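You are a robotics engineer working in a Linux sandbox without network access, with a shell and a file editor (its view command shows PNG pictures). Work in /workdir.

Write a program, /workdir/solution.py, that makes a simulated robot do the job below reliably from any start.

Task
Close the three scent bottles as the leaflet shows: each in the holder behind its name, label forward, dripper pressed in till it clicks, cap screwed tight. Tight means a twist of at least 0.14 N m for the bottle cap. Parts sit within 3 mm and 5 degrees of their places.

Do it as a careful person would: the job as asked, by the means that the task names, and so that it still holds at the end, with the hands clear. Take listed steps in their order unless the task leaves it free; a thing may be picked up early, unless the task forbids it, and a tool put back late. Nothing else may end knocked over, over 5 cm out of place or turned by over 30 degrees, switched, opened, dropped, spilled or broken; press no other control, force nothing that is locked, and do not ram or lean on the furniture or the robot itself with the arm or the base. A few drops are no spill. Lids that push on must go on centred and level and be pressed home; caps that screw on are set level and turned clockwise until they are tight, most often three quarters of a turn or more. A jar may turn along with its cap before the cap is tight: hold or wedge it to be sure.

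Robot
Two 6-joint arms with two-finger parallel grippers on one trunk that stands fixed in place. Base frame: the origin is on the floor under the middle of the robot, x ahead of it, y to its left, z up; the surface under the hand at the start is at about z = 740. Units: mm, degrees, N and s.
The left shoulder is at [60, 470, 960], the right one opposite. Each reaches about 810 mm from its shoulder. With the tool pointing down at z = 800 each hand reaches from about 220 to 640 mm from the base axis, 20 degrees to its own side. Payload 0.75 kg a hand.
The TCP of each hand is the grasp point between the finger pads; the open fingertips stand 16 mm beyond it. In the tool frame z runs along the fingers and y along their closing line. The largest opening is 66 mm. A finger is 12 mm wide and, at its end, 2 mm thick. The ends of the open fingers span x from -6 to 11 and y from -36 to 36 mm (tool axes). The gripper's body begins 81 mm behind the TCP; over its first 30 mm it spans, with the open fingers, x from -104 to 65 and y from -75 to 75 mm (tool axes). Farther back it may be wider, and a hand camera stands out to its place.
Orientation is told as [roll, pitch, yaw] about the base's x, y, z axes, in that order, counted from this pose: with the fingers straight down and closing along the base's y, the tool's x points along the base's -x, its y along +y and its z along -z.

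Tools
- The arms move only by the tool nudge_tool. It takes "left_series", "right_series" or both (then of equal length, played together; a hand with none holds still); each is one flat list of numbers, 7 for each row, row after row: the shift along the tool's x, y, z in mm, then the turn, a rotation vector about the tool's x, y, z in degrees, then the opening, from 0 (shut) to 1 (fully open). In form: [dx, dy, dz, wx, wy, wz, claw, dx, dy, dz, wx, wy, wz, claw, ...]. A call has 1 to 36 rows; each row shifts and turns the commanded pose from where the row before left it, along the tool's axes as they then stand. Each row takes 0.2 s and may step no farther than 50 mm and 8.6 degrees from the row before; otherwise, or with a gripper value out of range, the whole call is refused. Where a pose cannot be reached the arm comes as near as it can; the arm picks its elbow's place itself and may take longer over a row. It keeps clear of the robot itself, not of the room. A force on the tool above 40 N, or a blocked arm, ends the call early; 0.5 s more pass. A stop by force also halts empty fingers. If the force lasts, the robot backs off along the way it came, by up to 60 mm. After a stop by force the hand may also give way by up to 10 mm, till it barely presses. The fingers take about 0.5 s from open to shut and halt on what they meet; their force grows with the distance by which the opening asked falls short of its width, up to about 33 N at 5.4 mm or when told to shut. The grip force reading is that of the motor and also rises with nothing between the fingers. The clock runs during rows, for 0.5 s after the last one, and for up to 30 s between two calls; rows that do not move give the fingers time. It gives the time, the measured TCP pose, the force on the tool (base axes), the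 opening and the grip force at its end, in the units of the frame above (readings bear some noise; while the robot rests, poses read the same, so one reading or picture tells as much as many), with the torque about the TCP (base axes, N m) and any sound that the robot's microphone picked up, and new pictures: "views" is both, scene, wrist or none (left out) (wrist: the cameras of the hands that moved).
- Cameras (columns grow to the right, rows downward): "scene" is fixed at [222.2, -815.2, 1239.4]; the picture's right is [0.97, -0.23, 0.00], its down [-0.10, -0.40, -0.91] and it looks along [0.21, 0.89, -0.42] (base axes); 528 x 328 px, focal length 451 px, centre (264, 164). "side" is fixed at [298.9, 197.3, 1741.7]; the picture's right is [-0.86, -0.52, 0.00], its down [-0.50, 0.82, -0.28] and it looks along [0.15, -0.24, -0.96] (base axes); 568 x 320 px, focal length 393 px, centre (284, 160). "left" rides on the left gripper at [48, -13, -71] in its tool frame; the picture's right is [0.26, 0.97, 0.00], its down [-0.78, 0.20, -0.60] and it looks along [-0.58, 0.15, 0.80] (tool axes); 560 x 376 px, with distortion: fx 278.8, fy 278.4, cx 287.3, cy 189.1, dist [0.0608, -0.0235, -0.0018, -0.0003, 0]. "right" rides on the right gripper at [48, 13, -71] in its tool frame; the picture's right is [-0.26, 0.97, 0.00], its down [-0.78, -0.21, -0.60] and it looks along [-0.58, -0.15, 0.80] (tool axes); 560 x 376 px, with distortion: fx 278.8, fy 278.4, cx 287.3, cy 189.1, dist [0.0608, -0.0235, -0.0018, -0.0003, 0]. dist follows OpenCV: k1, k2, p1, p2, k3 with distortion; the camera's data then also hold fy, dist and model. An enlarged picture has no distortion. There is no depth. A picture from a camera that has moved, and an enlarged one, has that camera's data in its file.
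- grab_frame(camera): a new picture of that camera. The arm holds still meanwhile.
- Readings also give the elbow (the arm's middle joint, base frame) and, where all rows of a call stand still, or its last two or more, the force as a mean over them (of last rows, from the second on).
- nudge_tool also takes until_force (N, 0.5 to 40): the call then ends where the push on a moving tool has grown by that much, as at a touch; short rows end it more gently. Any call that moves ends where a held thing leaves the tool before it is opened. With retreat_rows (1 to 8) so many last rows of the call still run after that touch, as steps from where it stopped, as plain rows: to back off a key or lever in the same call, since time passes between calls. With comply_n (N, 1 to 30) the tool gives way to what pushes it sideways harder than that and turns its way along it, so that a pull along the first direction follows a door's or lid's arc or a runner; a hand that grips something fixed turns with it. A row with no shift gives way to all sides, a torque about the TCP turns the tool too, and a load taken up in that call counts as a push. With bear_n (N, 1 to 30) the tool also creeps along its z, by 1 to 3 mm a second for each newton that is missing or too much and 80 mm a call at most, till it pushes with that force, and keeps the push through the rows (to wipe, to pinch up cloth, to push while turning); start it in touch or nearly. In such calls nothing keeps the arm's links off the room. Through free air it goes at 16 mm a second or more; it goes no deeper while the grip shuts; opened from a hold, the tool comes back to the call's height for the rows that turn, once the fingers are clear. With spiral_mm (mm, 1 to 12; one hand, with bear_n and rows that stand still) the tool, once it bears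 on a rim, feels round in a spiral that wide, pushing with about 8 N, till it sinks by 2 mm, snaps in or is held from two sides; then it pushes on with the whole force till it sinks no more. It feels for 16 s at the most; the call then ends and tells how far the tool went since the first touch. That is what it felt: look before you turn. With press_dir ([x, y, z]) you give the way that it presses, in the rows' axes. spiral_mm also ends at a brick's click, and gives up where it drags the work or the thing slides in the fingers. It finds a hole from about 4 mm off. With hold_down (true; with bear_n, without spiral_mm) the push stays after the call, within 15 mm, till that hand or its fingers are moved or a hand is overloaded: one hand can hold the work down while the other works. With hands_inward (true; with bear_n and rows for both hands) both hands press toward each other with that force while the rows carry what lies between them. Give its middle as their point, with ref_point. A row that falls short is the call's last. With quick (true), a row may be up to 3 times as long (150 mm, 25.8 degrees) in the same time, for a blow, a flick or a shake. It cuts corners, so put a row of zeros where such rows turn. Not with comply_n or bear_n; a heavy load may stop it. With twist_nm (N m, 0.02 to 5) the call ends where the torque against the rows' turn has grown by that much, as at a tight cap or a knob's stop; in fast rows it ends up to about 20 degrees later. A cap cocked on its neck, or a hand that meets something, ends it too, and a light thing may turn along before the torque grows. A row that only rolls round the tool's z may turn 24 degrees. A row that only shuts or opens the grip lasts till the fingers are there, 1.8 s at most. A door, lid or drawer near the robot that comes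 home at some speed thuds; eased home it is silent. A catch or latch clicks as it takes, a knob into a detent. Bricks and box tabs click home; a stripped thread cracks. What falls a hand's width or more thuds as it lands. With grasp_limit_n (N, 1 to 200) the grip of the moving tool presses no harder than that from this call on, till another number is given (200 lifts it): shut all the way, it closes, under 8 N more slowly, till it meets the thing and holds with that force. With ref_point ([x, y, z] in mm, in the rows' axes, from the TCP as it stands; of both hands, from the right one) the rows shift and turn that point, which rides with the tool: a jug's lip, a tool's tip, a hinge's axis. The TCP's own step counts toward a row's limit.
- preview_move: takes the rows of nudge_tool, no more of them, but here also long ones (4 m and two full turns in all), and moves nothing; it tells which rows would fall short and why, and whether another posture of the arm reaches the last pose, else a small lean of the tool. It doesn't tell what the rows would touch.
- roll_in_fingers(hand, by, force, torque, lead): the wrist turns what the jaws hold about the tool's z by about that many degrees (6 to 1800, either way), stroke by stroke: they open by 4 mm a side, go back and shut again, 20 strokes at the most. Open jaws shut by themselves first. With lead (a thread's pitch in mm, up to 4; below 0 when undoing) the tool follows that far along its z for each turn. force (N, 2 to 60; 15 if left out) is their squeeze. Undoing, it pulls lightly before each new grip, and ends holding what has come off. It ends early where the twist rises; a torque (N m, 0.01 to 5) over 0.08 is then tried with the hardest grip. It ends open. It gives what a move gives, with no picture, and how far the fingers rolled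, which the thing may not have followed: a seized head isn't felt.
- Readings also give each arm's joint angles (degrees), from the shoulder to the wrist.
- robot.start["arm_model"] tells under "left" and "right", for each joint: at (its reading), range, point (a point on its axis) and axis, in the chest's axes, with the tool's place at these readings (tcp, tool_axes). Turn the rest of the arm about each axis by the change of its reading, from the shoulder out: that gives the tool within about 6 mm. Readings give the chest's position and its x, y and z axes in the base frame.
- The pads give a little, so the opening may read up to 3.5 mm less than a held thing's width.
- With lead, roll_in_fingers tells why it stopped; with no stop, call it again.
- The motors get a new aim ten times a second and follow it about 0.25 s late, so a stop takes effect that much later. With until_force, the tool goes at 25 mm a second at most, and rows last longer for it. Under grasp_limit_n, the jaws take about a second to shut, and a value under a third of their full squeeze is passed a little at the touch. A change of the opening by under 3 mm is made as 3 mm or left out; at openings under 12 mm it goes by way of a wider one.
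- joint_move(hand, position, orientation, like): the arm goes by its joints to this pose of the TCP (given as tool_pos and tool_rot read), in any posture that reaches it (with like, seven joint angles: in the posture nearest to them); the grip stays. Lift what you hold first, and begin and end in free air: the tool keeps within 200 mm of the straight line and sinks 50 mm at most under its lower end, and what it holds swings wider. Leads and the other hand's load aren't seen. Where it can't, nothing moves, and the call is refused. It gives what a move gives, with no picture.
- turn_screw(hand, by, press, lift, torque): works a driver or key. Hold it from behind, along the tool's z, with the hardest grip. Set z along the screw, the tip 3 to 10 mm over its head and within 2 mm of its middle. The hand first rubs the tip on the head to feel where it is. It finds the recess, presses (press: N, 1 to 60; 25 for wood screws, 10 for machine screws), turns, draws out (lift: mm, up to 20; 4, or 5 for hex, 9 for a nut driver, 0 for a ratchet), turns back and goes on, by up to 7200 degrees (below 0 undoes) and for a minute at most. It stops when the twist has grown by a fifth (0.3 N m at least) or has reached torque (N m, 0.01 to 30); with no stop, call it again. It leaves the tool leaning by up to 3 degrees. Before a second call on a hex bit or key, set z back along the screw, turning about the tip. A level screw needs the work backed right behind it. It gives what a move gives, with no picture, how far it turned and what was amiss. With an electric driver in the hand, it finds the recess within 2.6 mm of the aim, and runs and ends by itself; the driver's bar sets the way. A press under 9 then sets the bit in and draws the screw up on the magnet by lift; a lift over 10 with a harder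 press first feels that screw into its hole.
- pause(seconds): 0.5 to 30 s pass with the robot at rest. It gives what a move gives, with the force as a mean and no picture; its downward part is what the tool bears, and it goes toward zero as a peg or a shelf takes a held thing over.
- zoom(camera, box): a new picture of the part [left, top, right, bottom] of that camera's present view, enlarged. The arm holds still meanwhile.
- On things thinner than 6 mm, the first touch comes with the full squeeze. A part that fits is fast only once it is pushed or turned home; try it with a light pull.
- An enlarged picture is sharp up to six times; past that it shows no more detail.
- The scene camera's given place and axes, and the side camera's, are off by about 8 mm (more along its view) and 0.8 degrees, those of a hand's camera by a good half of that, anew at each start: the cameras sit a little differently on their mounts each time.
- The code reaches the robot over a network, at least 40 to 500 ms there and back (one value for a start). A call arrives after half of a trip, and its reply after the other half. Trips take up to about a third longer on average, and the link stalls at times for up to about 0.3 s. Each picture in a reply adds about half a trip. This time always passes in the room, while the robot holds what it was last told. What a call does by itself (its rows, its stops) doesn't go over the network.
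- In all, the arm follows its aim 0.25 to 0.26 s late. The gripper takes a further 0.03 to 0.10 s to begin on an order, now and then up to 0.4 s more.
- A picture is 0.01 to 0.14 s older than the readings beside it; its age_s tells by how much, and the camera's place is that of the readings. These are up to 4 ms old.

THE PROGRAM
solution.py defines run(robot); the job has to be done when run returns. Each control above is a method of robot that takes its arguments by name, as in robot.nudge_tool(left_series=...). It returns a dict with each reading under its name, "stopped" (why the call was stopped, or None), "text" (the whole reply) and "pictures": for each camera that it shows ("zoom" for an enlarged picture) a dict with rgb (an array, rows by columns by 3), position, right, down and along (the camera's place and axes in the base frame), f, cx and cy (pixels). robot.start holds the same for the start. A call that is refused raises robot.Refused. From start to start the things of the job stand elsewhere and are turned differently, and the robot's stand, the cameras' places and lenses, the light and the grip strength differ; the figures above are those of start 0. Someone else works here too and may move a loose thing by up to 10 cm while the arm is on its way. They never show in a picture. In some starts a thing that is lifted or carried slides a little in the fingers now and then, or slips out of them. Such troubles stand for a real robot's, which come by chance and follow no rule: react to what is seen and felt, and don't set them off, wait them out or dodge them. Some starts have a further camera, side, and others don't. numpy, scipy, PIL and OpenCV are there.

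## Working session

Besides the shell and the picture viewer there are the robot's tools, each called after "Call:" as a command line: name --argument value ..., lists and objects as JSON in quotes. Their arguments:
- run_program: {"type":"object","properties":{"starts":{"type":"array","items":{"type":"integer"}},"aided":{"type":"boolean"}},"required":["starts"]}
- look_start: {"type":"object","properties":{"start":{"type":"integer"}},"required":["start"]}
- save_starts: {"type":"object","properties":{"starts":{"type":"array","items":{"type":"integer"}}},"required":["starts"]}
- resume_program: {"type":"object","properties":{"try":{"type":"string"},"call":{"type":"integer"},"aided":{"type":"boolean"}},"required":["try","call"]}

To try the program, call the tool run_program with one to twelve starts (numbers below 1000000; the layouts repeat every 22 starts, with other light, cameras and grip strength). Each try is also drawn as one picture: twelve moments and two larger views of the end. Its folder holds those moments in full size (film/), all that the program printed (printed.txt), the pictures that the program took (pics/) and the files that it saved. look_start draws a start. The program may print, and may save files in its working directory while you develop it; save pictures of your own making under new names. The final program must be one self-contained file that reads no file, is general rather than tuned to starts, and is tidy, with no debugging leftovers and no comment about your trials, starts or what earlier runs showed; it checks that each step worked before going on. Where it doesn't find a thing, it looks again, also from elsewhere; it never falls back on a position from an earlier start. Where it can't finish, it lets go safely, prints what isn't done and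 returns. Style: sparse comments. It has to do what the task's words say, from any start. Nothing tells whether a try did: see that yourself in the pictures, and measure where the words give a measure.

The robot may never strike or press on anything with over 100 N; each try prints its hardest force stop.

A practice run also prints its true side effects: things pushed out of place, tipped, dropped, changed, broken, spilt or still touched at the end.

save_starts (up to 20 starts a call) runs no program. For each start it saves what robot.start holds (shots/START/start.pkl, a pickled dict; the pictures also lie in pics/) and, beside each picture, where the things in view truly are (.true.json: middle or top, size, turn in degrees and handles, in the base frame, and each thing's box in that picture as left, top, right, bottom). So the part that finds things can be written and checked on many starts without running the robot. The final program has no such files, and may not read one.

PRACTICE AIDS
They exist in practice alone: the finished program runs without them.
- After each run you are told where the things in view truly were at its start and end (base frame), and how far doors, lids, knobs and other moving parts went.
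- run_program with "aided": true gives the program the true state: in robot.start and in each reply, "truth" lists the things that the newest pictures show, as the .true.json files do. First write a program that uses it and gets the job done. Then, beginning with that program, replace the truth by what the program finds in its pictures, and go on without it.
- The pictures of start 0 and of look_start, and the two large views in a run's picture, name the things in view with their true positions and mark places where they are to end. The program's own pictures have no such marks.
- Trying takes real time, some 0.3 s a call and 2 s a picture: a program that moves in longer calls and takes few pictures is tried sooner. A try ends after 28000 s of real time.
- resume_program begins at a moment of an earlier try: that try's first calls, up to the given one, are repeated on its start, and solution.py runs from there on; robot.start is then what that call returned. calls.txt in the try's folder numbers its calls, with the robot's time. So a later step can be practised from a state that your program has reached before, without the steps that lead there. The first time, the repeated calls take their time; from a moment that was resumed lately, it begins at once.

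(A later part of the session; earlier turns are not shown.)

```bash
cd /workdir && wc -l src/*.py dev/*.py && cat src/a_base.py src/b_shapes.py
```

```text
   100 src/a_base.py
   146 src/b_shapes.py
   217 src/c_view.py
   323 src/d_arm.py
   122 src/e_calib.py
   155 src/e_find.py
   120 src/f_cell.py
   152 src/g_plan.py
   316 src/h_work.py
    21 dev/an6.py
    15 dev/an7.py
    29 dev/base0.py
     6 dev/build.py
     9 dev/cal1.py
    13 dev/cal2.py
    13 dev/col0.py
  1651 dev/core.py
    17 dev/cover.py
    75 dev/dbg.py
    26 dev/det0.py
    22 dev/det1.py
    19 dev/fing0.py
    36 dev/fing1.py
    10 dev/fing2.py
    33 dev/fit0.py
    33 dev/fit1.py
     7 dev/full.py
    14 dev/grip1.py
    31 dev/grip2.py
    26 dev/gripset.py
    18 dev/hand0.py
    16 dev/hand1.py
    30 dev/hold0.py
    26 dev/kin0.py
    19 dev/lib.py
    11 dev/mont.py
    24 dev/plan0.py
    76 dev/pnp0.py
     4 dev/r1.py
     8 dev/rec.py
     6 dev/res.py
    41 dev/shapefit.py
    19 dev/t1.py
    40 dev/t2.py
    20 dev/t3.py
    23 dev/t4.py
    39 dev/t5.py
    40 dev/t6.py
    29 dev/t7.py
    15 dev/t8.py
    17 dev/t9.py
    29 dev/vis0.py
    37 dev/x1.py
  4344 total
"""Seat three scent bottles in their holder, press in the drippers and screw on the caps."""
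import itertools
import re
from collections import namedtuple

import cv2
import numpy as np
from scipy import ndimage
from scipy.optimize import least_squares
from scipy.spatial import ConvexHull
from scipy.spatial.transform import Rotation

TABLE = 740.0
UP = np.array([0.0, 0.0, 1.0])
TOOL_DOWN = np.diag([-1.0, 1.0, -1.0])
SCENTS = ("spearmint", "eucalyptus", "rosemary")


class Trouble(Exception):
    """A step did not work out."""


# ---------------------------------------------------------------- geometry

def vec(*values):
    return np.array(values, float)


def norm(v):
    return np.linalg.norm(v, axis=-1)


def unit(v):
    return v / np.maximum(norm(v), 1e-9)[..., None]


def wrap(angle, period=360.0):
    return (angle + period / 2) % period - period / 2


def turn(degrees):
    return Rotation.from_rotvec(degrees, degrees=True).as_matrix()


def turn_of(matrix):
    return Rotation.from_matrix(matrix).as_rotvec(degrees=True)


def ramp(x, zero, one):
    return np.clip((x - zero) / (one - zero), 0, 1)


def eased(n):
    return 0.5 - 0.5 * np.cos(np.linspace(0, np.pi, n + 1)[1:])


def heading_of(v):
    return np.degrees(np.arctan2(v[..., 1], v[..., 0]))


def tool_axes(heading, tilt):
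    """Fingers leaning by tilt from straight down towards heading, their closing line level."""
    heading, tilt = np.broadcast_arrays(heading, tilt)
    angles = np.stack([-tilt, heading], -1).reshape(-1, 2)
    return (Rotation.from_euler("yz", angles, degrees=True).as_matrix() @ TOOL_DOWN).reshape(heading.shape + (3, 3))


class Pose:
    def __init__(self, R=np.eye(3), p=(0, 0, 0)):
        self.R, self.p = np.array(R, float), np.array(p, float)

    def __matmul__(self, other):
        return Pose(self.R @ other.R, self.R @ other.p + self.p)

    def __call__(self, points):
        return points @ self.R.T + self.p

    def inv(self):
        return Pose(self.R.T, -self.p @ self.R)

    def shifted(self, shift):
        return Pose(self.R, self.p + shift)

    def turned(self, degrees, pivot):
        Q = turn(degrees)
        return Pose(Q @ self.R, Q @ (self.p - pivot) + pivot)

    @property
    def yaw(self):
        return float(heading_of(self.R[:, 0]))

    @property
    def lean(self):
        return float(np.degrees(np.arccos(np.clip(self.R[2, 2], -1, 1))))


def standing(x, y, z=TABLE, yaw=0.0):
    return Pose(turn(UP * yaw), (x, y, z))


# ---------------------------------------------------------------- shapes

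DARK, AMBER, PALE = vec(-0.7, -0.7, 0), vec(-0.2, -0.9, -0.4), vec(-0.3, 0.1, 1.0)
TAG_COLOURS = (vec(-1, 1, 0), vec(-1, 0, 1), vec(1, -1.2, 0))


def ring(radius, z, n=40):
    a = np.arange(n) * 2 * np.pi / n
    return np.c_[radius * np.cos(a), radius * np.sin(a), np.full(n, z)]


def lathe(*profile):
    return np.vstack([ring(radius, z) for radius, z in profile])


def box(x, y, z):
    return np.array(list(itertools.product(x, y, z)), float)


def rounded_box(half, height, r):
    ball = unit(np.array([v for v in itertools.product((0, 0.5, 1), repeat=3) if max(v) == 1]))
    corner = ball * r + vec(half - r, half - r, height / 2 - r)
    return np.vstack([corner * s for s in box((-1, 1), (-1, 1), (-1, 1))]) + UP * height / 2


def rectangle_mark(centre, u, v, colour, step=4.0):
    """Edge samples of a flat patch with half sides u and v, seen from the side of u x v."""
    points, outward = [], []
    for a, b in ((u, v), (-u, v), (v, u), (-v, u)):
        along = np.linspace(2.5 - norm(b), norm(b) - 2.5, int(2 * norm(b) / step))
        points += [centre + a + s * unit(b) for s in along]
        outward += [unit(a)] * len(along)
    return np.array(points), np.array(outward), unit(np.cross(u, v)), colour


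def circle_mark(radius, z, colour):
    return ring(radius, z, 28), ring(1, 0, 28), UP, colour


class Shape:
    """Convex parts that make the outline, and flat marks on the surface."""

    def __init__(self, parts, colour=None, marks=()):
        self.parts, self.colour, self.marks = parts, colour, list(marks)
        self.points = np.vstack(parts)
        self.planes = [np.unique(ConvexHull(part).equations.round(3), axis=0) for part in parts]
        self.middle = (self.points.min(0) + self.points.max(0)) / 2
        self.height = self.points[:, 2].max()


HOLDER_HEIGHT, POCKET_PITCH, POCKET_HALF, TAG_AHEAD = 30.0, 72.0, 20.8, 37.0
POCKET_FLOOR, BOTTLE_HEIGHT, DRIPPER_HOME, CAP_LOOSE, CAP_TIGHT, THREAD_PITCH = 8.5, 96.0, 84.0, 88.8, 81.3, 4.0


def holder_shape(order):
    marks = []
    for slot, scent in enumerate(order):
        y = (1 - slot) * POCKET_PITCH
        marks.append(rectangle_mark(vec(-TAG_AHEAD, y, HOLDER_HEIGHT + 0.3), vec(11.05, 0, 0), vec(0, 33, 0),
                                    TAG_COLOURS[scent]))
        marks.append(rectangle_mark(vec(0, y, HOLDER_HEIGHT), vec(POCKET_HALF, 0, 0), vec(0, POCKET_HALF, 0), DARK))
    return Shape([box((-52, 34), (-108, 108), (0, HOLDER_HEIGHT))], marks=marks)


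def bottle_shape(scent=None):
    """The label is on the -x face."""
    marks = [circle_mark(7.5, BOTTLE_HEIGHT, DARK)]
    if scent is not None:
        marks.append(rectangle_mark(vec(-20.1, 0, 47.7), vec(0, 0, 20), vec(0, 16, 0), LABEL_COLOURS[scent]))
    parts = [rounded_box(20, 74, 4), lathe((18, 74), (10.7, 80)),
             lathe((10.7, 80), (11.2, 84), (11.2, 94), (10.7, BOTTLE_HEIGHT))]
    return Shape(parts, AMBER, marks)


LABEL_COLOURS = (vec(-0.5, 1, 0), vec(-0.5, 0, 1), vec(1, 0, 0))
CAP = Shape([lathe((15.2, 0), (15.2, 28.7), (14.1, 29.8))], DARK)
DRIPPER = Shape([lathe((6.2, 0), (7.2, 1.5), (7.2, 12)), lathe((10.4, 12), (10.4, 18)), lathe((4.1, 18), (2.8, 24))], PALE)
FINGER_EDGES = np.array([[[8.5, 1.7, 16], [14.9, 14.3, -14]], [[8.5, 0, 16], [-1.5, 0, 16]],
                         [[-1.5, 0, 16], [-11.2, 2.5, -14]]])
FINGER = np.array([[8.5, 0, 16], [-1.5, 0, 16], [8.5, 1.7, 16], [-1.5, 1.7, 16], [14.9, 14.3, -14], [-11.2, 14.3, -14],
                   [22.5, 3.5, -50], [-23, 5.5, -50], [22.5, 26, -50], [-23, 26, -50]])
FINGER_ROOT = box(np.linspace(-25, 25, 6), (4, 26), (-50, -58, -66, -74, -81))


def finger_parts(opening):
    return [(part + vec(0, opening / 2, 0)) * vec(1, side, 1) for side in (-1, 1) for part in (FINGER, FINGER_ROOT)]


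def block(x, y, z, step=14.0):
    """Points on the surface of a box."""
    points = box(*[np.linspace(a, b, int(abs(b - a) / step) + 2) for a, b in (x, y, z)])
    return points[((points == points.min(0)) | (points == points.max(0))).any(1)]


HAND_BODY = np.vstack([block((-18, 18), (-76, 76), (-104, -80)), block((24, 66), (-26, 26), (-100, -70)),
                       block((-105, -30), (-28, 28), (-126, -92), 20), block((-36, 36), (-36, 36), (-235, -125), 30)])


def hand_points(opening):
    edges = [(0, 4), (2, 4), (1, 5), (3, 5), (4, 8), (5, 9), (0, 6), (1, 7), (0, 1), (8, 9)]
    points = np.vstack([np.linspace(FINGER[a], FINGER[b], 5) for a, b in edges] + [FINGER_ROOT[::3]])
    return np.vstack([(points + vec(0, opening / 2, 0)) * vec(1, side, 1) for side in (-1, 1)] + [HAND_BODY])


class Body:
    """A shape at a pose; slack is the doubt in its turn (degrees) and place (mm), about its pivot and along axes."""

    def __init__(self, shape, pose, slack=(0,) * 6, pivot=None, axes=np.eye(3)):
        self.shape, self.pose, self.slack, self.axes = shape, pose, np.array(slack, float), axes
        self.pivot = shape.middle if pivot is None else pivot
        self.match, self.seen = 0.0, 0

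    def solids(self):
        return [self.pose(part) for part in self.shape.parts]

    @property
    def centre(self):
        return self.pose(self.shape.middle)

    def loosen(self, slack, pivot=None, axes=np.eye(3)):
        self.slack, self.axes = np.array(slack, float), axes
        self.pivot = self.shape.middle if pivot is None else pivot

    def covers(self, point, margin):
        local = self.pose.inv()(vec(point[0], point[1], self.centre[2]))
        return bool((np.abs(local - self.shape.middle) < np.ptp(self.shape.points, axis=0) / 2 + margin).all())

    def surroundings(self, margin):
        return self.pose(box(*zip(self.shape.points.min(0) - margin, self.shape.points.max(0) + margin)))


SHAPES = {"bottle": bottle_shape(), "dripper": DRIPPER, "cap": CAP}


class Part(Body):
    """A bottle, dripper or cap; slot is the pocket it has gone to, home that it is fast there."""

    def __init__(self, kind, pose):
        super().__init__(SHAPES[kind], pose)
        self.kind, self.slot, self.home = kind, None, False
        self.scent, self.faces, self.doubtful = None, np.zeros((4, 4)), False

    @property
    def upright(self):
        return self.pose.lean < 12
```

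```bash
cd /workdir && cat src/c_view.py src/d_arm.py
```

```text
# ---------------------------------------------------------------- pictures and model fitting

def camera_pose(picture):
    axes = np.array([picture["right"], picture["down"], picture["along"]]).T
    return Pose(Rotation.from_matrix(axes).as_matrix(), picture["position"])


def sample(image, uv, border=0.0):
    flat = np.ascontiguousarray(uv, np.float32).reshape(-1, 2)
    size = len(flat)
    grid = np.pad(flat, ((0, -size % 512 + 512), (0, 0))).reshape(-1, 512, 2)
    out = cv2.remap(image, grid, None, cv2.INTER_LINEAR, borderValue=(border,) * 3)
    return out.reshape(-1, *image.shape[2:])[:size].reshape(uv.shape[:-1] + image.shape[2:])


def depth_inside(polygon, points):
    """How far the points lie inside a convex polygon; negative outside."""
    side = unit(np.roll(polygon, -1, 0) - polygon)
    inward = np.c_[-side[:, 1], side[:, 0]]
    return (points @ inward.T - (polygon * inward).sum(1)).min(1)


class View:
    """A picture with its camera's pose; screens are solids, such as fingers, that spoil edges."""

    def __init__(self, picture, pose=None, slack=(0,) * 6, screens=()):
        self.rgb = np.asarray(picture["rgb"])
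        self.image = cv2.GaussianBlur(self.rgb.astype(np.float32), (0, 0), 0.7)
        self.focal = vec(picture["f"], picture.get("fy") or picture["f"])
        self.centre = vec(picture["cx"], picture["cy"])
        self.size = vec(self.rgb.shape[1], self.rgb.shape[0])
        dist = picture.get("dist")
        self.dist = None if dist is None else np.array(dist, float)
        self.pose = pose or camera_pose(picture)
        self.slack, self.screens = np.array(slack, float), list(screens)

    def flat(self, points):
        local = (points - self.pose.p) @ self.pose.R
        return local[..., :2] / np.maximum(local[..., 2:], 1e-3)

    def depth(self, points):
        return (points - self.pose.p) @ self.pose.R[:, 2]

    def pixel(self, xy):
        xy = np.clip(xy, -30, 30)
        if self.dist is not None:
            k1, k2, p1, p2 = self.dist[:4]
            x, y = np.clip(xy[..., 0], -2, 2), np.clip(xy[..., 1], -2, 2)
            r2 = np.minimum(x * x + y * y, 2.2)
            xy = xy * (1 + k1 * r2 + k2 * r2 * r2)[..., None] + np.stack(
                [2 * p1 * x * y + p2 * (r2 + 2 * x * x), p1 * (r2 + 2 * y * y) + 2 * p2 * x * y], -1)
        return xy * self.focal + self.centre

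    def project(self, points):
        return self.pixel(self.flat(points))

    def within(self, uv, margin=2.0):
        return ((uv >= margin) & (uv <= self.size - 1 - margin)).all(-1)

    def hull(self, points):
        """The outline of a convex solid, and the points that make it."""
        points = points[self.depth(points) > 3]
        if len(points) < 4:
            return None, None
        xy = self.flat(points)
        index = cv2.convexHull((xy * 1000).astype(np.float32), returnPoints=False)[:, 0]
        index = index[norm(xy[index] - xy[np.roll(index, 1)]) > 1e-6]
        return (xy[index], points[index]) if len(index) > 2 else (None, None)

    def covers(self, bodies):
        """All that may hide an edge: outline, the planes that face the camera, and owner."""
        found = [(self.hull(solid)[0], np.zeros((0, 4)), None) for solid in self.screens]
        for body in bodies:
            for solid, planes in zip(body.solids(), body.shape.planes):
                normals = planes[:, :3] @ body.pose.R.T
                planes = np.c_[normals, planes[:, 3] - normals @ body.pose.p]
                found.append((self.hull(solid)[0], planes[planes @ np.r_[self.pose.p, 1] > 0], body))
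        return [cover for cover in found if cover[0] is not None]

    def mask(self, solids, grow=2):
        out = np.zeros(self.rgb.shape[:2], np.uint8)
        for solid in solids:
            polygon, _ = self.hull(solid)
            if polygon is not None:
                dense = polygon[:, None] + np.linspace(0, 1, 8)[:-1, None] * (np.roll(polygon, -1, 0) - polygon)[:, None]
                cv2.fillPoly(out, [np.round(self.pixel(dense.reshape(-1, 2))).astype(np.int32)], 1)
        return cv2.dilate(out, np.ones((2 * grow + 1,) * 2, np.uint8)) > 0


def outline_samples(view, body, covers, spacing=5.0):
    """Visible edge samples of a body: points, outward directions in the picture, colour weights."""
    hulls = [view.hull(solid) for solid in body.solids()]
    if any(polygon is None for polygon, _ in hulls):
        return None
    margin = 1.5 / view.focal[0]
    points, outward, colours = [np.zeros((0, 3))], [np.zeros((0, 2))], [np.zeros((0, 3))]
    for k, (polygon, corners) in enumerate(hulls if body.shape.colour is not None else ()):
        side = np.roll(polygon, -1, 0) - polygon
        ends = np.cumsum(norm(side)) * view.focal[0]
        at = np.linspace(0, ends[-1], int(np.clip(ends[-1] / spacing, 12, 140)), endpoint=False)
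        i = np.searchsorted(ends, at, side="right")
        share = 1 - (ends[i] - at) / (norm(side)[i] * view.focal[0])
        found = corners[i] + share[:, None] * (np.roll(corners, -1, 0)[i] - corners[i])
        keep = np.ones(len(found), bool)
        for other, _ in hulls[:k] + hulls[k + 1:]:
            keep &= depth_inside(other, view.flat(found)) < -margin
        points.append(found[keep])
        outward.append(unit(side[i][keep])[:, ::-1] * vec(1, -1))
        colours.append(np.tile(body.shape.colour, (keep.sum(), 1)))
    for where, out, facing, colour in body.shape.marks:
        where, out, facing = body.pose(where), out @ body.pose.R.T, body.pose.R @ facing
        if unit(view.pose.p - where.mean(0)) @ facing > 0.22:
            xy = view.flat(where)
            across = unit(view.flat(where + 0.2 * np.cross(out, facing)) - xy)[:, ::-1] * vec(1, -1)
            points.append(where)
            outward.append(across * np.sign(((view.flat(where + 0.2 * out) - xy) * across).sum(1))[:, None])
            colours.append(np.tile(colour, (len(where), 1)))
    points, outward, colours = np.vstack(points), np.vstack(outward), np.vstack(colours)
    xy = view.flat(points)
    keep = view.within(view.pixel(xy), 4)
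    for polygon, planes, owner in covers:
        if owner is not body and keep.any():
            keep &= (depth_inside(polygon, xy) < -2.5 * margin) | (points @ planes[:, :3].T + planes[:, 3] > 0).any(1)
    return (points[keep], outward[keep], colours[keep]) if keep.sum() > 3 else None


def find_edges(view, uv, outward, colours, reach):
    """Offsets along the normals to the best colour step, and how clear each step is."""
    steps = np.arange(-np.ceil(reach) - 1.5, np.ceil(reach) + 1.6, 0.5)
    tangent = outward[:, ::-1] * vec(1, -1)
    grid = (uv[:, None, None] + steps[:, None, None] * outward[:, None, None]
            + vec(-1.2, 0, 1.2)[:, None] * tangent[:, None, None])
    profile = sample(view.image, np.clip(grid, 0, view.size - 1)).mean(2)
    change = (profile[:, :-3] - profile[:, 3:]) / (profile.mean((1, 2)) + 25)[:, None, None]
    score = np.maximum((change * colours[:, None]).sum(2), 0.35 * norm(change))
    at = (steps[:-3] + steps[3:]) / 2
    peak = np.zeros(score.shape, bool)
    peak[:, 1:-1] = (score[:, 1:-1] >= score[:, :-2]) & (score[:, 1:-1] > score[:, 2:])
    worth = np.where(peak, np.sqrt(score) * np.exp(-0.4 * (at / reach) ** 2), 0)
    rows, i = np.arange(len(uv)), np.clip(worth.argmax(1), 1, len(at) - 2)
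    before, best, after = score[rows, i - 1], score[rows, i], score[rows, i + 1]
    offset = at[i] + 0.25 * np.clip((before - after) / np.minimum(before - 2 * best + after, -1e-6), -1, 1)
    return offset, np.where(peak[rows, i], np.clip((best - 0.02) / 0.06, 0, 1), 0)


def edge_rows(view, points, outward):
    """Change of the edge offsets for a shift of the points, in pixels for each mm."""
    uv = view.project(points)
    return np.stack([((view.project(points + 0.1 * axis) - uv) * outward).sum(1) * 10 for axis in np.eye(3)], 1)


def adjust(views, bodies, reaches=(4, 2.5, 1.5, 1, 1), blockers=()):
    """Move bodies and cameras, each within its slack, till the models lie on the pictures' edges."""
    items = list(bodies) + list(views)
    anchor = bodies[0].pose(bodies[0].pivot)
    slack = np.concatenate([item.slack for item in items])
    axes = [body.axes for body in bodies] + [np.eye(3)] * len(views)
    free = slack > 0
    moved = np.zeros(len(slack))
    for reach in reaches:
        pivots = [body.pose(body.pivot) for body in bodies] + [anchor] * len(views)
        rows, offsets, weights, scales, owners = [], [], [], [], []
        for v, view in enumerate(views, len(bodies)):
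            covers = view.covers([*bodies, *blockers])
            for b, body in enumerate(bodies):
                found = outline_samples(view, body, covers)
                if found is None:
                    continue
                points, outward, colours = found
                zoom = view.focal[0] / np.median(view.depth(points))
                offset, clear = find_edges(view, view.project(points), outward, colours, np.clip(reach * zoom, 2, 30))
                shift = edge_rows(view, points, outward)
                row = np.zeros((len(points), len(slack)))
                for k, sign in ((b, 1), (v, -1)):
                    swing = np.radians(np.cross(points - pivots[k], shift))
                    row[:, 6 * k:6 * k + 6] = sign * np.c_[swing @ axes[k], shift @ axes[k]]
                rows.append(row[:, free])
                offsets.append(offset)
                weights.append(clear)
                scales.append(np.full(len(points), 0.35 + 0.1 * zoom))
                owners.append(np.full(len(points), b))
        for body in bodies:
            body.match, body.seen = 0.0, 0
        if not rows:
            return
        A, r, clear, scale, owner = (np.concatenate(x) for x in (rows, offsets, weights, scales, owners))
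        step = np.zeros(len(slack))
        rest = r
        for soft in max(reach, 1) * vec(2, 1.5, 1, 0.8, 0.7, 0.6) if free.any() else ():
            w = 0.25 * clear / scale ** 2 / (1 + (rest / (scale * soft * 1.5)) ** 2) ** 1.5
            prior = slack[free] ** -2
            step[free] = np.linalg.solve((A.T * w) @ A + np.diag(prior), (A.T * w) @ r - prior * moved[free])
            rest = r - A @ step[free]
        moved += step
        for k, item in enumerate(items):
            twist, shift = step[6 * k:6 * k + 6].reshape(2, 3) @ axes[k].T
            item.pose = item.pose.turned(twist, pivots[k]).shifted(shift)
        good = (np.abs(rest) < 2 * scale) * clear
        for b, body in enumerate(bodies):
            body.seen = int((owner == b).sum())
            body.match = float(good[owner == b].mean()) if body.seen else 0.0




def best_fit(views, body, starts, reaches, blockers=(), enough=0.88):
    """Fit a body from where it is thought to be and, unless that matches well, from other starting poses too."""
    expected, fits = body.pose, []
    for k, start in enumerate([expected, *starts]):
        body.pose = start
        adjust(views, [body], reaches[2:] if k == 0 else reaches, blockers)
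        change = norm(body.pose(body.pivot) - expected(body.pivot)) + norm(turn_of(body.pose.R @ expected.R.T))
        fits.append((body.match - 0.08 * ramp(change, 1, 8), body.pose, body.match, body.seen))
        if k == 0 and body.match > enough:
            break
    _, body.pose, body.match, body.seen = max(fits, key=lambda fit: fit[0])

# ---------------------------------------------------------------- arms

JOINTS = [0, 1, 3, 4, 5, 6]
STIFFNESS = np.radians(vec(43, 265, 227, 10, 37, 10))
WRIST_TO_TCP, UPPER_ARM, UPPER_ARM_BEND, FOREARM, MAX_OPENING = 200.0, 305.8, 11.23, 300.0, 66.0
TRAVEL_HEIGHT = 905.0
ERROR_SLACK = np.r_[[2.5] * 6, 0.1, 0.15, 0.3, 0.7, 0.7, 0.3, [5.0] * 3, [0.6] * 3, [8.0] * 3, [0.8] * 3]


class Arm:
    """One arm. Poses are true ones; error holds what calibration found between them and the readings."""

    def __init__(self, robot, side):
        self.robot, self.side, self.sign = robot, side, 1 if side == "left" else -1
        start = robot.start
        model = start["arm_model"][side]
        chest = Pose(np.array(start["chest axes"]).T, start["chest position"])
        self.zero = np.array(model["at"])[JOINTS]
        self.pivots = chest(np.array(model["point"])[JOINTS])
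        self.axes = unit(np.array(model["axis"])[JOINTS] @ chest.R.T)
        self.crosses = np.array([np.cross(np.eye(3), axis) for axis in self.axes])
        self.home = chest @ Pose(Rotation.from_matrix(np.array(model["tool_axes"]).T).as_matrix(), model["tcp"])
        self.first_picture = start["pictures"][side]
        self.mount = self.home.inv() @ camera_pose(self.first_picture)
        self.set_error(np.zeros(len(ERROR_SLACK)))
        self.lag = {1: vec(0.2, 0.6, 0.45, 0.25, 0.3, 0.35), -1: -vec(0.2, 1.7, 0.45, 0.25, 0.3, 0.35)}
        self.q, self.held, self.grasp, self.clicked = self.zero.copy(), None, None, False
        self.read(start)
        self.command, self.aim = self.q.copy(), self.chain(self.q)[0]
        self.claw, self.lost_aim = min(self.opening / MAX_OPENING, 1.0), False

    # kinematics

    def set_error(self, error):
        self.error = error
        self.base = Pose().turned(error[9:12], self.pivots[1]).shifted(error[12:15])
        self.camera = Pose(turn(error[15:18]) @ self.mount.R, self.mount.p + error[18:21])
        self.shoulder = self.base(self.pivots[1])

    def chain(self, q):
        """The tool's pose as the readings have it, with each joint's pivot and axis."""
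        angle = np.radians(q - self.zero)[:, None, None]
        turns = np.eye(3) + np.sin(angle) * self.crosses + (1 - np.cos(angle)) * (self.crosses @ self.crosses)
        R, p = np.eye(3), np.zeros(3)
        pivots, axes = np.empty((6, 3)), np.empty((6, 3))
        for j in range(6):
            pivots[j], axes[j] = R @ self.pivots[j] + p, R @ self.axes[j]
            R = R @ turns[j]
            p = pivots[j] - R @ self.pivots[j]
        return Pose(R @ self.home.R, R @ self.home.p + p), pivots, axes

    def jacobian(self, q):
        tool, pivots, axes = self.chain(q)
        return np.vstack([np.cross(axes, tool.p - pivots).T, axes.T])

    def weight_torques(self, q):
        tool, pivots, axes = self.chain(q)
        centres = np.array([(pivots[1] + 2 * pivots[2]) / 3, (pivots[2] + pivots[4]) / 2, (pivots[4] + tool.p) / 2])
        return vec(*[np.cross((centres[k:] - pivots[j]).sum(0), -0.008 * UP) @ axes[j]
                     for k, j in enumerate((1, 2, 4))])

    def forward(self, q, torques=None):
        true = q + self.error[:6]
        true[[1, 2, 4]] += self.error[6:9] * (self.weight_torques(q) if torques is None else torques)
        return self.base @ self.chain(true)[0] @ Pose(p=self.error[21:24])

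    def solve(self, pose, q, forward=None):
        q = np.array(q, float)
        for _ in range(25):
            now = (forward or self.forward)(q)
            miss = np.r_[(pose.p - now.p) / 200, np.radians(turn_of(pose.R @ now.R.T))]
            if np.abs(miss).max() < 3e-5:
                return q
            J = self.jacobian(q) / vec(200, 200, 200, 1, 1, 1)[:, None]
            step = np.degrees(np.linalg.solve(J.T @ J + 1e-5 * np.eye(6), J.T @ miss))
            q += step * min(1, 15 / np.abs(step).max())
        raise Trouble(f"the {self.side} arm cannot reach {pose.p.round()}")

    def posture(self, p, R):
        """Joint angles, elbow up and wrist bent down, for tool poses; also the wrist's distance from the shoulder."""
        wrist = p - WRIST_TO_TCP * R[..., 2] - self.shoulder
        span = norm(wrist)
        reach = np.clip(span, 50, UPPER_ARM + FOREARM - 1)
        azimuth, drop = heading_of(wrist), np.degrees(np.arccos(wrist[..., 2] / span))
        upper = drop - np.degrees(np.arccos((reach ** 2 + UPPER_ARM ** 2 - FOREARM ** 2) / (2 * reach * UPPER_ARM)))
        fore = drop + np.degrees(np.arccos((reach ** 2 + FOREARM ** 2 - UPPER_ARM ** 2) / (2 * reach * FOREARM)))
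        W = np.swapaxes(tool_axes(azimuth, 180 - fore), -1, -2) @ R
        roll, spin = heading_of(W[..., 2]), np.degrees(np.arctan2(W[..., 2, 1], -W[..., 2, 0]))
        pitch = np.degrees(np.arccos(np.clip(W[..., 2, 2], -1, 1)))
        shoulder = upper - UPPER_ARM_BEND
        q = np.stack([-self.sign * azimuth, shoulder, fore - shoulder, -self.sign * roll, pitch, -self.sign * spin], -1)
        return q - self.error[:6], span

    def strain(self, p, R):
        """How awkward tool poses are for the arm: 0 at ease, infinite out of its range."""
        q, span = self.posture(p, R)
        limits = ((span, 535, 597), (span, 300, 230), (q[..., 1], 62, 69.5), (np.abs(q[..., 3]), 50, 100),
                  (q[..., 4], 40, 7), (q[..., 4], 100, 122), (np.abs(q[..., 5]), 90, 168))
        shares = np.array([ramp(value, easy, limit) for value, easy, limit in limits])
        return np.where(shares.max(0) < 1, (2 * shares ** 2 + 4 * shares ** 6).sum(0), np.inf)

    # readings and rows

    def read(self, reply):
        self.reply = reply
        angles = reply[self.side + "_tool_rot"]
        told = Pose(Rotation.from_euler("xyz", angles, degrees=True).as_matrix() @ TOOL_DOWN, reply[self.side + "_tool_pos"])
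        q = np.array(reply[self.side + "_joint angles"])[JOINTS]
        J = self.jacobian(q) / vec(1, 1, 1, 0.004, 0.004, 0.004)[:, None]
        now = self.chain(q)[0]
        miss = np.r_[told.p - now.p, np.radians(turn_of(told.R @ now.R.T)) / 0.004]
        self.q = q + np.degrees(np.linalg.solve(J.T @ J + 4e3 * np.eye(6), J.T @ miss))
        self.opening, self.grip = reply[self.side + "_opening"], reply[self.side + "_finger_force"]
        self.force = np.array(reply[self.side + "_wrist_force"], float)
        for sound in re.findall("snap|click|pop", str(reply.get("heard"))):
            self.clicked = sound != "pop"
        self.torque = np.array(reply[self.side + "_wrist_torque"], float)

    @property
    def pose(self):
        return self.forward(self.q)

    @property
    def attitude(self):
        """Heading and tilt of the tool."""
        R = self.pose.R
        heading = float(heading_of(np.cross(R[:, 1], UP)))
        return heading, float(np.degrees(np.arctan2(R[:, 2] @ turn(UP * heading)[:, 0], -R[2, 2])))

    def send(self, commands, still=0, **options):
        """Play joint commands as rows, one or more for each. Returns why the call stopped, or None."""
        rows, aims = [], []
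        aim = self.aim
        for command in commands:
            target = self.chain(command)[0]
            shift, twist = target.p - aim.p, turn_of(aim.R.T @ target.R)
            n = int(max(norm(shift) / 45, norm(twist) / 8)) + 1
            for _ in range(n):
                rows.append([*(aim.R.T @ shift / n), *(twist / n), self.claw])
                aim = Pose(aim.R @ turn(twist / n), aim.p + shift / n)
                aims.append((aim, command))
        rows += [[0] * 6 + [self.claw]] * still
        aims += [(aim, commands[-1] if len(commands) else self.command)] * still
        for i in range(0, len(rows), 36):
            series = [float(x) for row in rows[i:i + 36] for x in row]
            self.read(self.robot.nudge_tool(**{self.side + "_series": series}, **options))
            self.aim, self.command = aims[min(i + 36, len(rows)) - 1]
            if self.reply["stopped"]:
                self.command, self.aim, self.lost_aim = self.q.copy(), self.chain(self.q)[0], True
                return self.reply["stopped"]
        return None

    def regain_aim(self):
        """In free air, after a stop: make the commanded pose a known one again."""
        if self.lost_aim:
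            aim = self.chain(self.q)[0]
            angles = Rotation.from_matrix(aim.R @ TOOL_DOWN).as_euler("xyz", degrees=True)
            try:
                reply = self.robot.joint_move(hand=self.side, position=aim.p.tolist(), orientation=angles.tolist(),
                                              like=list(self.reply[self.side + "_joint angles"]))
            except self.robot.Refused:
                return
            self.command, self.aim, self.lost_aim = self.q.copy(), aim, False
            self.read(reply)

    def edge(self, way):
        return np.where(way > 0, self.lag[1], self.lag[-1])

    def give(self, q, force=(0, 0, 0), torque=(0, 0, 0)):
        """The joint offsets that make the tool exert this force and torque."""
        return self.jacobian(q).T @ np.r_[np.array(force) / 1000, torque] / STIFFNESS

    def follow(self, poses, force=(0, 0, 0), learn=True, **options):
        """Go through the poses, a row each, leading every joint by its friction lag."""
        path = [self.q]
        for pose in poses:
            path.append(self.solve(pose, path[-1]))
        lead = np.clip(self.command - self.q, self.lag[-1], self.lag[1])
        commands = []
        for before, q in zip(path, path[1:]):
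            lead = lead + (self.edge(q - before) - lead) * np.clip(np.abs(q - before) / 0.06, 0, 1)
            commands.append(q + lead + self.give(q, force))
        stopped = self.send(commands, **options)
        if learn and not stopped and len(path) > 3:
            way = np.sign(path[-1] - path[-2])
            self.learn(way, (way * (path[-1] - path[-4]) > 0.3) & (way * (path[-1] - path[0]) > 1), 0.4)
        return stopped

    def learn(self, way, moved, rate):
        for j in np.flatnonzero(moved):
            lag = self.lag[int(way[j])]
            lag[j] += rate * (way[j] * np.clip(way[j] * (self.command[j] - self.q[j]), -0.3, 3.5) - lag[j])

    def miss(self, target, point=(0, 0, 0)):
        now, point = self.pose, np.array(point, float)
        return target(point) - now(point), turn_of(target.R @ now.R.T)

    def correct(self, target, point=(0, 0, 0), gain=(0.8, 0.8, 0.6)):
        """One step of feedback towards a pose close by."""
        now = self.pose
        shift, twist = self.miss(target, point)
        twist = 0.5 * twist * np.clip(1 - 0.4 / (norm(twist) + 1e-6), 0, 1)
        step = self.solve(now.turned(twist, now(np.array(point, float))).shifted(shift * gain), self.q) - self.q
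        command = self.command + step
        if abs(step[0]) > 0.012:
            way = int(np.sign(step[0]))
            command[0] = way * max(way * command[0], way * (self.q[0] + step[0] + 0.8 * self.lag[way][0]))
        if abs(step[1]) > 0.09:
            way = int(np.sign(step[1]))
            command[1] += way * np.clip(way * (self.q[1] + self.lag[way][1] - command[1]) - 0.3, 0, 0.5)
        self.check(self.send([command]))

    def settle(self, target, point=(0, 0, 0), level=0.4, height=1.5, degrees=1.0, tries=14):
        for attempt in range(tries):
            shift, twist = self.miss(target, point)
            allowed = 1 + attempt / tries
            if norm(shift[:2]) < level * allowed and abs(shift[2]) < height * allowed and norm(twist) < degrees * allowed:
                note("settled", attempt, shift, twist)
                return True
            self.correct(target, point)
        note("unsettled", shift, twist)
        return False

    def check(self, stopped):
        if stopped:
            raise Trouble(f"the {self.side} arm was stopped: {stopped}")

    def line(self, target, speed=30.0, start=None):
        """Poses on the straight way to a target, easing in and out."""
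        start = start or self.pose
        shift, twist = target.p - start.p, turn_of(target.R @ start.R.T)
        n = int(1.5 * max(norm(shift) / speed, 4 * norm(twist) / speed)) + 2
        return [Pose(turn(twist * s) @ start.R, start.p + shift * s) for s in eased(n)]

    def move(self, target, speed=30.0):
        self.check(self.follow(self.line(target, speed)))

    def lower(self, target, point, entry=0.0, until=-6.0, tolerance=0.35):
        """Creep down the vertical through a pose till the tool bears on something, or is until above the pose.

        It waits just above the entry till it is in line. Returns how far above the pose it ends."""
        before, waits = np.inf, 0
        for _ in range(90):
            shift = self.miss(target, point)[0]
            gap = -shift[2]
            trace(shift, self.force[2])
            if gap < until + 0.7 or (before - gap < 0.35 and self.force[2] > 8 * self.lag[1][1] + 4.5):
                break
            step = 3.0 if gap < entry - 3 else np.clip(gap - max(entry + 2, until), 1.3, 3)
            if -0.2 < gap - entry < 3 and norm(shift[:2]) > tolerance * (1 + waits / 8):
                step, waits = 0.5 * (gap - entry - 2), waits + 1
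            before = gap
            self.correct(target.shifted(UP * (gap - step)), point, (0.8, 0.8, 1))
        note("lower", traced())
        return gap

    def bear(self, force):
        """Stay in place with the motors pushing down by this much."""
        return self.send([self.q + self.give(self.q, -UP * force)])

    def route(self, start, target, speed=35.0):
        """Poses from start to target: the tip goes straight and the wrist's joints turn evenly."""
        (q0, _), (q1, _) = self.posture(start.p, start.R), self.posture(target.p, target.R)
        q0, q1 = self.solve(start, q0), self.solve(target, q1)
        n = int(1.5 * max(norm(target.p - start.p), 4 * np.abs(q1 - q0).max()) / speed) + 2
        poses = []
        for s in eased(n)[:-1]:
            q, p = q0 + s * (q1 - q0), start.p + s * (target.p - start.p)
            for _ in range(4):
                R = self.forward(q).R
                pose = self.pulled_in(Pose(R, p), 595)
                q[:3] = self.posture(pose.p, R)[0][:3]
            poses.append(pose)
        return poses + [target]

    def raised(self, pose, height):
        return self.pulled_in(pose.shifted(UP * max(height - pose.p[2], 0)), 598)

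    def travel(self, target):
        """Take the empty hand up, over everything and down to a pose."""
        if self.pose.p[2] < TRAVEL_HEIGHT - 12:
            self.move(self.raised(self.pose, TRAVEL_HEIGHT), 15)
        self.regain_aim()
        over = self.raised(target, TRAVEL_HEIGHT)
        down = self.line(target, 20, over) if target.p[2] < TRAVEL_HEIGHT else []
        self.check(self.follow(self.route(self.pose, over, 40) + down))

    def pulled_in(self, pose, span):
        """The pose, drawn level towards the shoulder as far as needed to bring the wrist within a span."""
        wrist = pose.p - WRIST_TO_TCP * pose.R[:, 2] - self.shoulder
        excess = norm(wrist[:2]) - np.sqrt(max(span ** 2 - wrist[2] ** 2, 1))
        return pose.shifted(-max(excess, 0) * unit(wrist * vec(1, 1, 0)))

    def set_opening(self, millimetres, **options):
        claw = float(np.clip(millimetres / MAX_OPENING, 0, 1))
        if abs(claw - self.claw) > 0.01 or abs(self.opening - millimetres) > 3:
            self.claw = claw
            self.send([], still=2, **options)

    # pictures

    def finger_solids(self):
        pose = self.pose
        return [pose(part) for part in finger_parts(self.opening)]

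    def snap(self, region=None):
        """A picture of the hand's camera; enlarged to the given points, if any."""
        self.read(self.robot.pause(seconds=0.5))
        pose = self.pose @ self.camera
        if region is None:
            picture = self.robot.grab_frame(camera=self.side)["pictures"][self.side]
        else:
            whole = View(self.first_picture, pose)
            uv = np.clip(whole.project(region), 0, whole.size)
            half = np.maximum((uv.max(0) - uv.min(0)) / 2, whole.size / 10)
            centre = np.clip((uv.max(0) + uv.min(0)) / 2, half, whole.size - half)
            frame = [int(round(x)) for x in (*(centre - half), *(centre + half))]
            picture = self.robot.zoom(camera=self.side, box=frame)["pictures"]["zoom"]
        view = View(picture, pose, screens=self.finger_solids())
        view.arm, view.q, view.opening = self, self.q, self.opening
        return view
```

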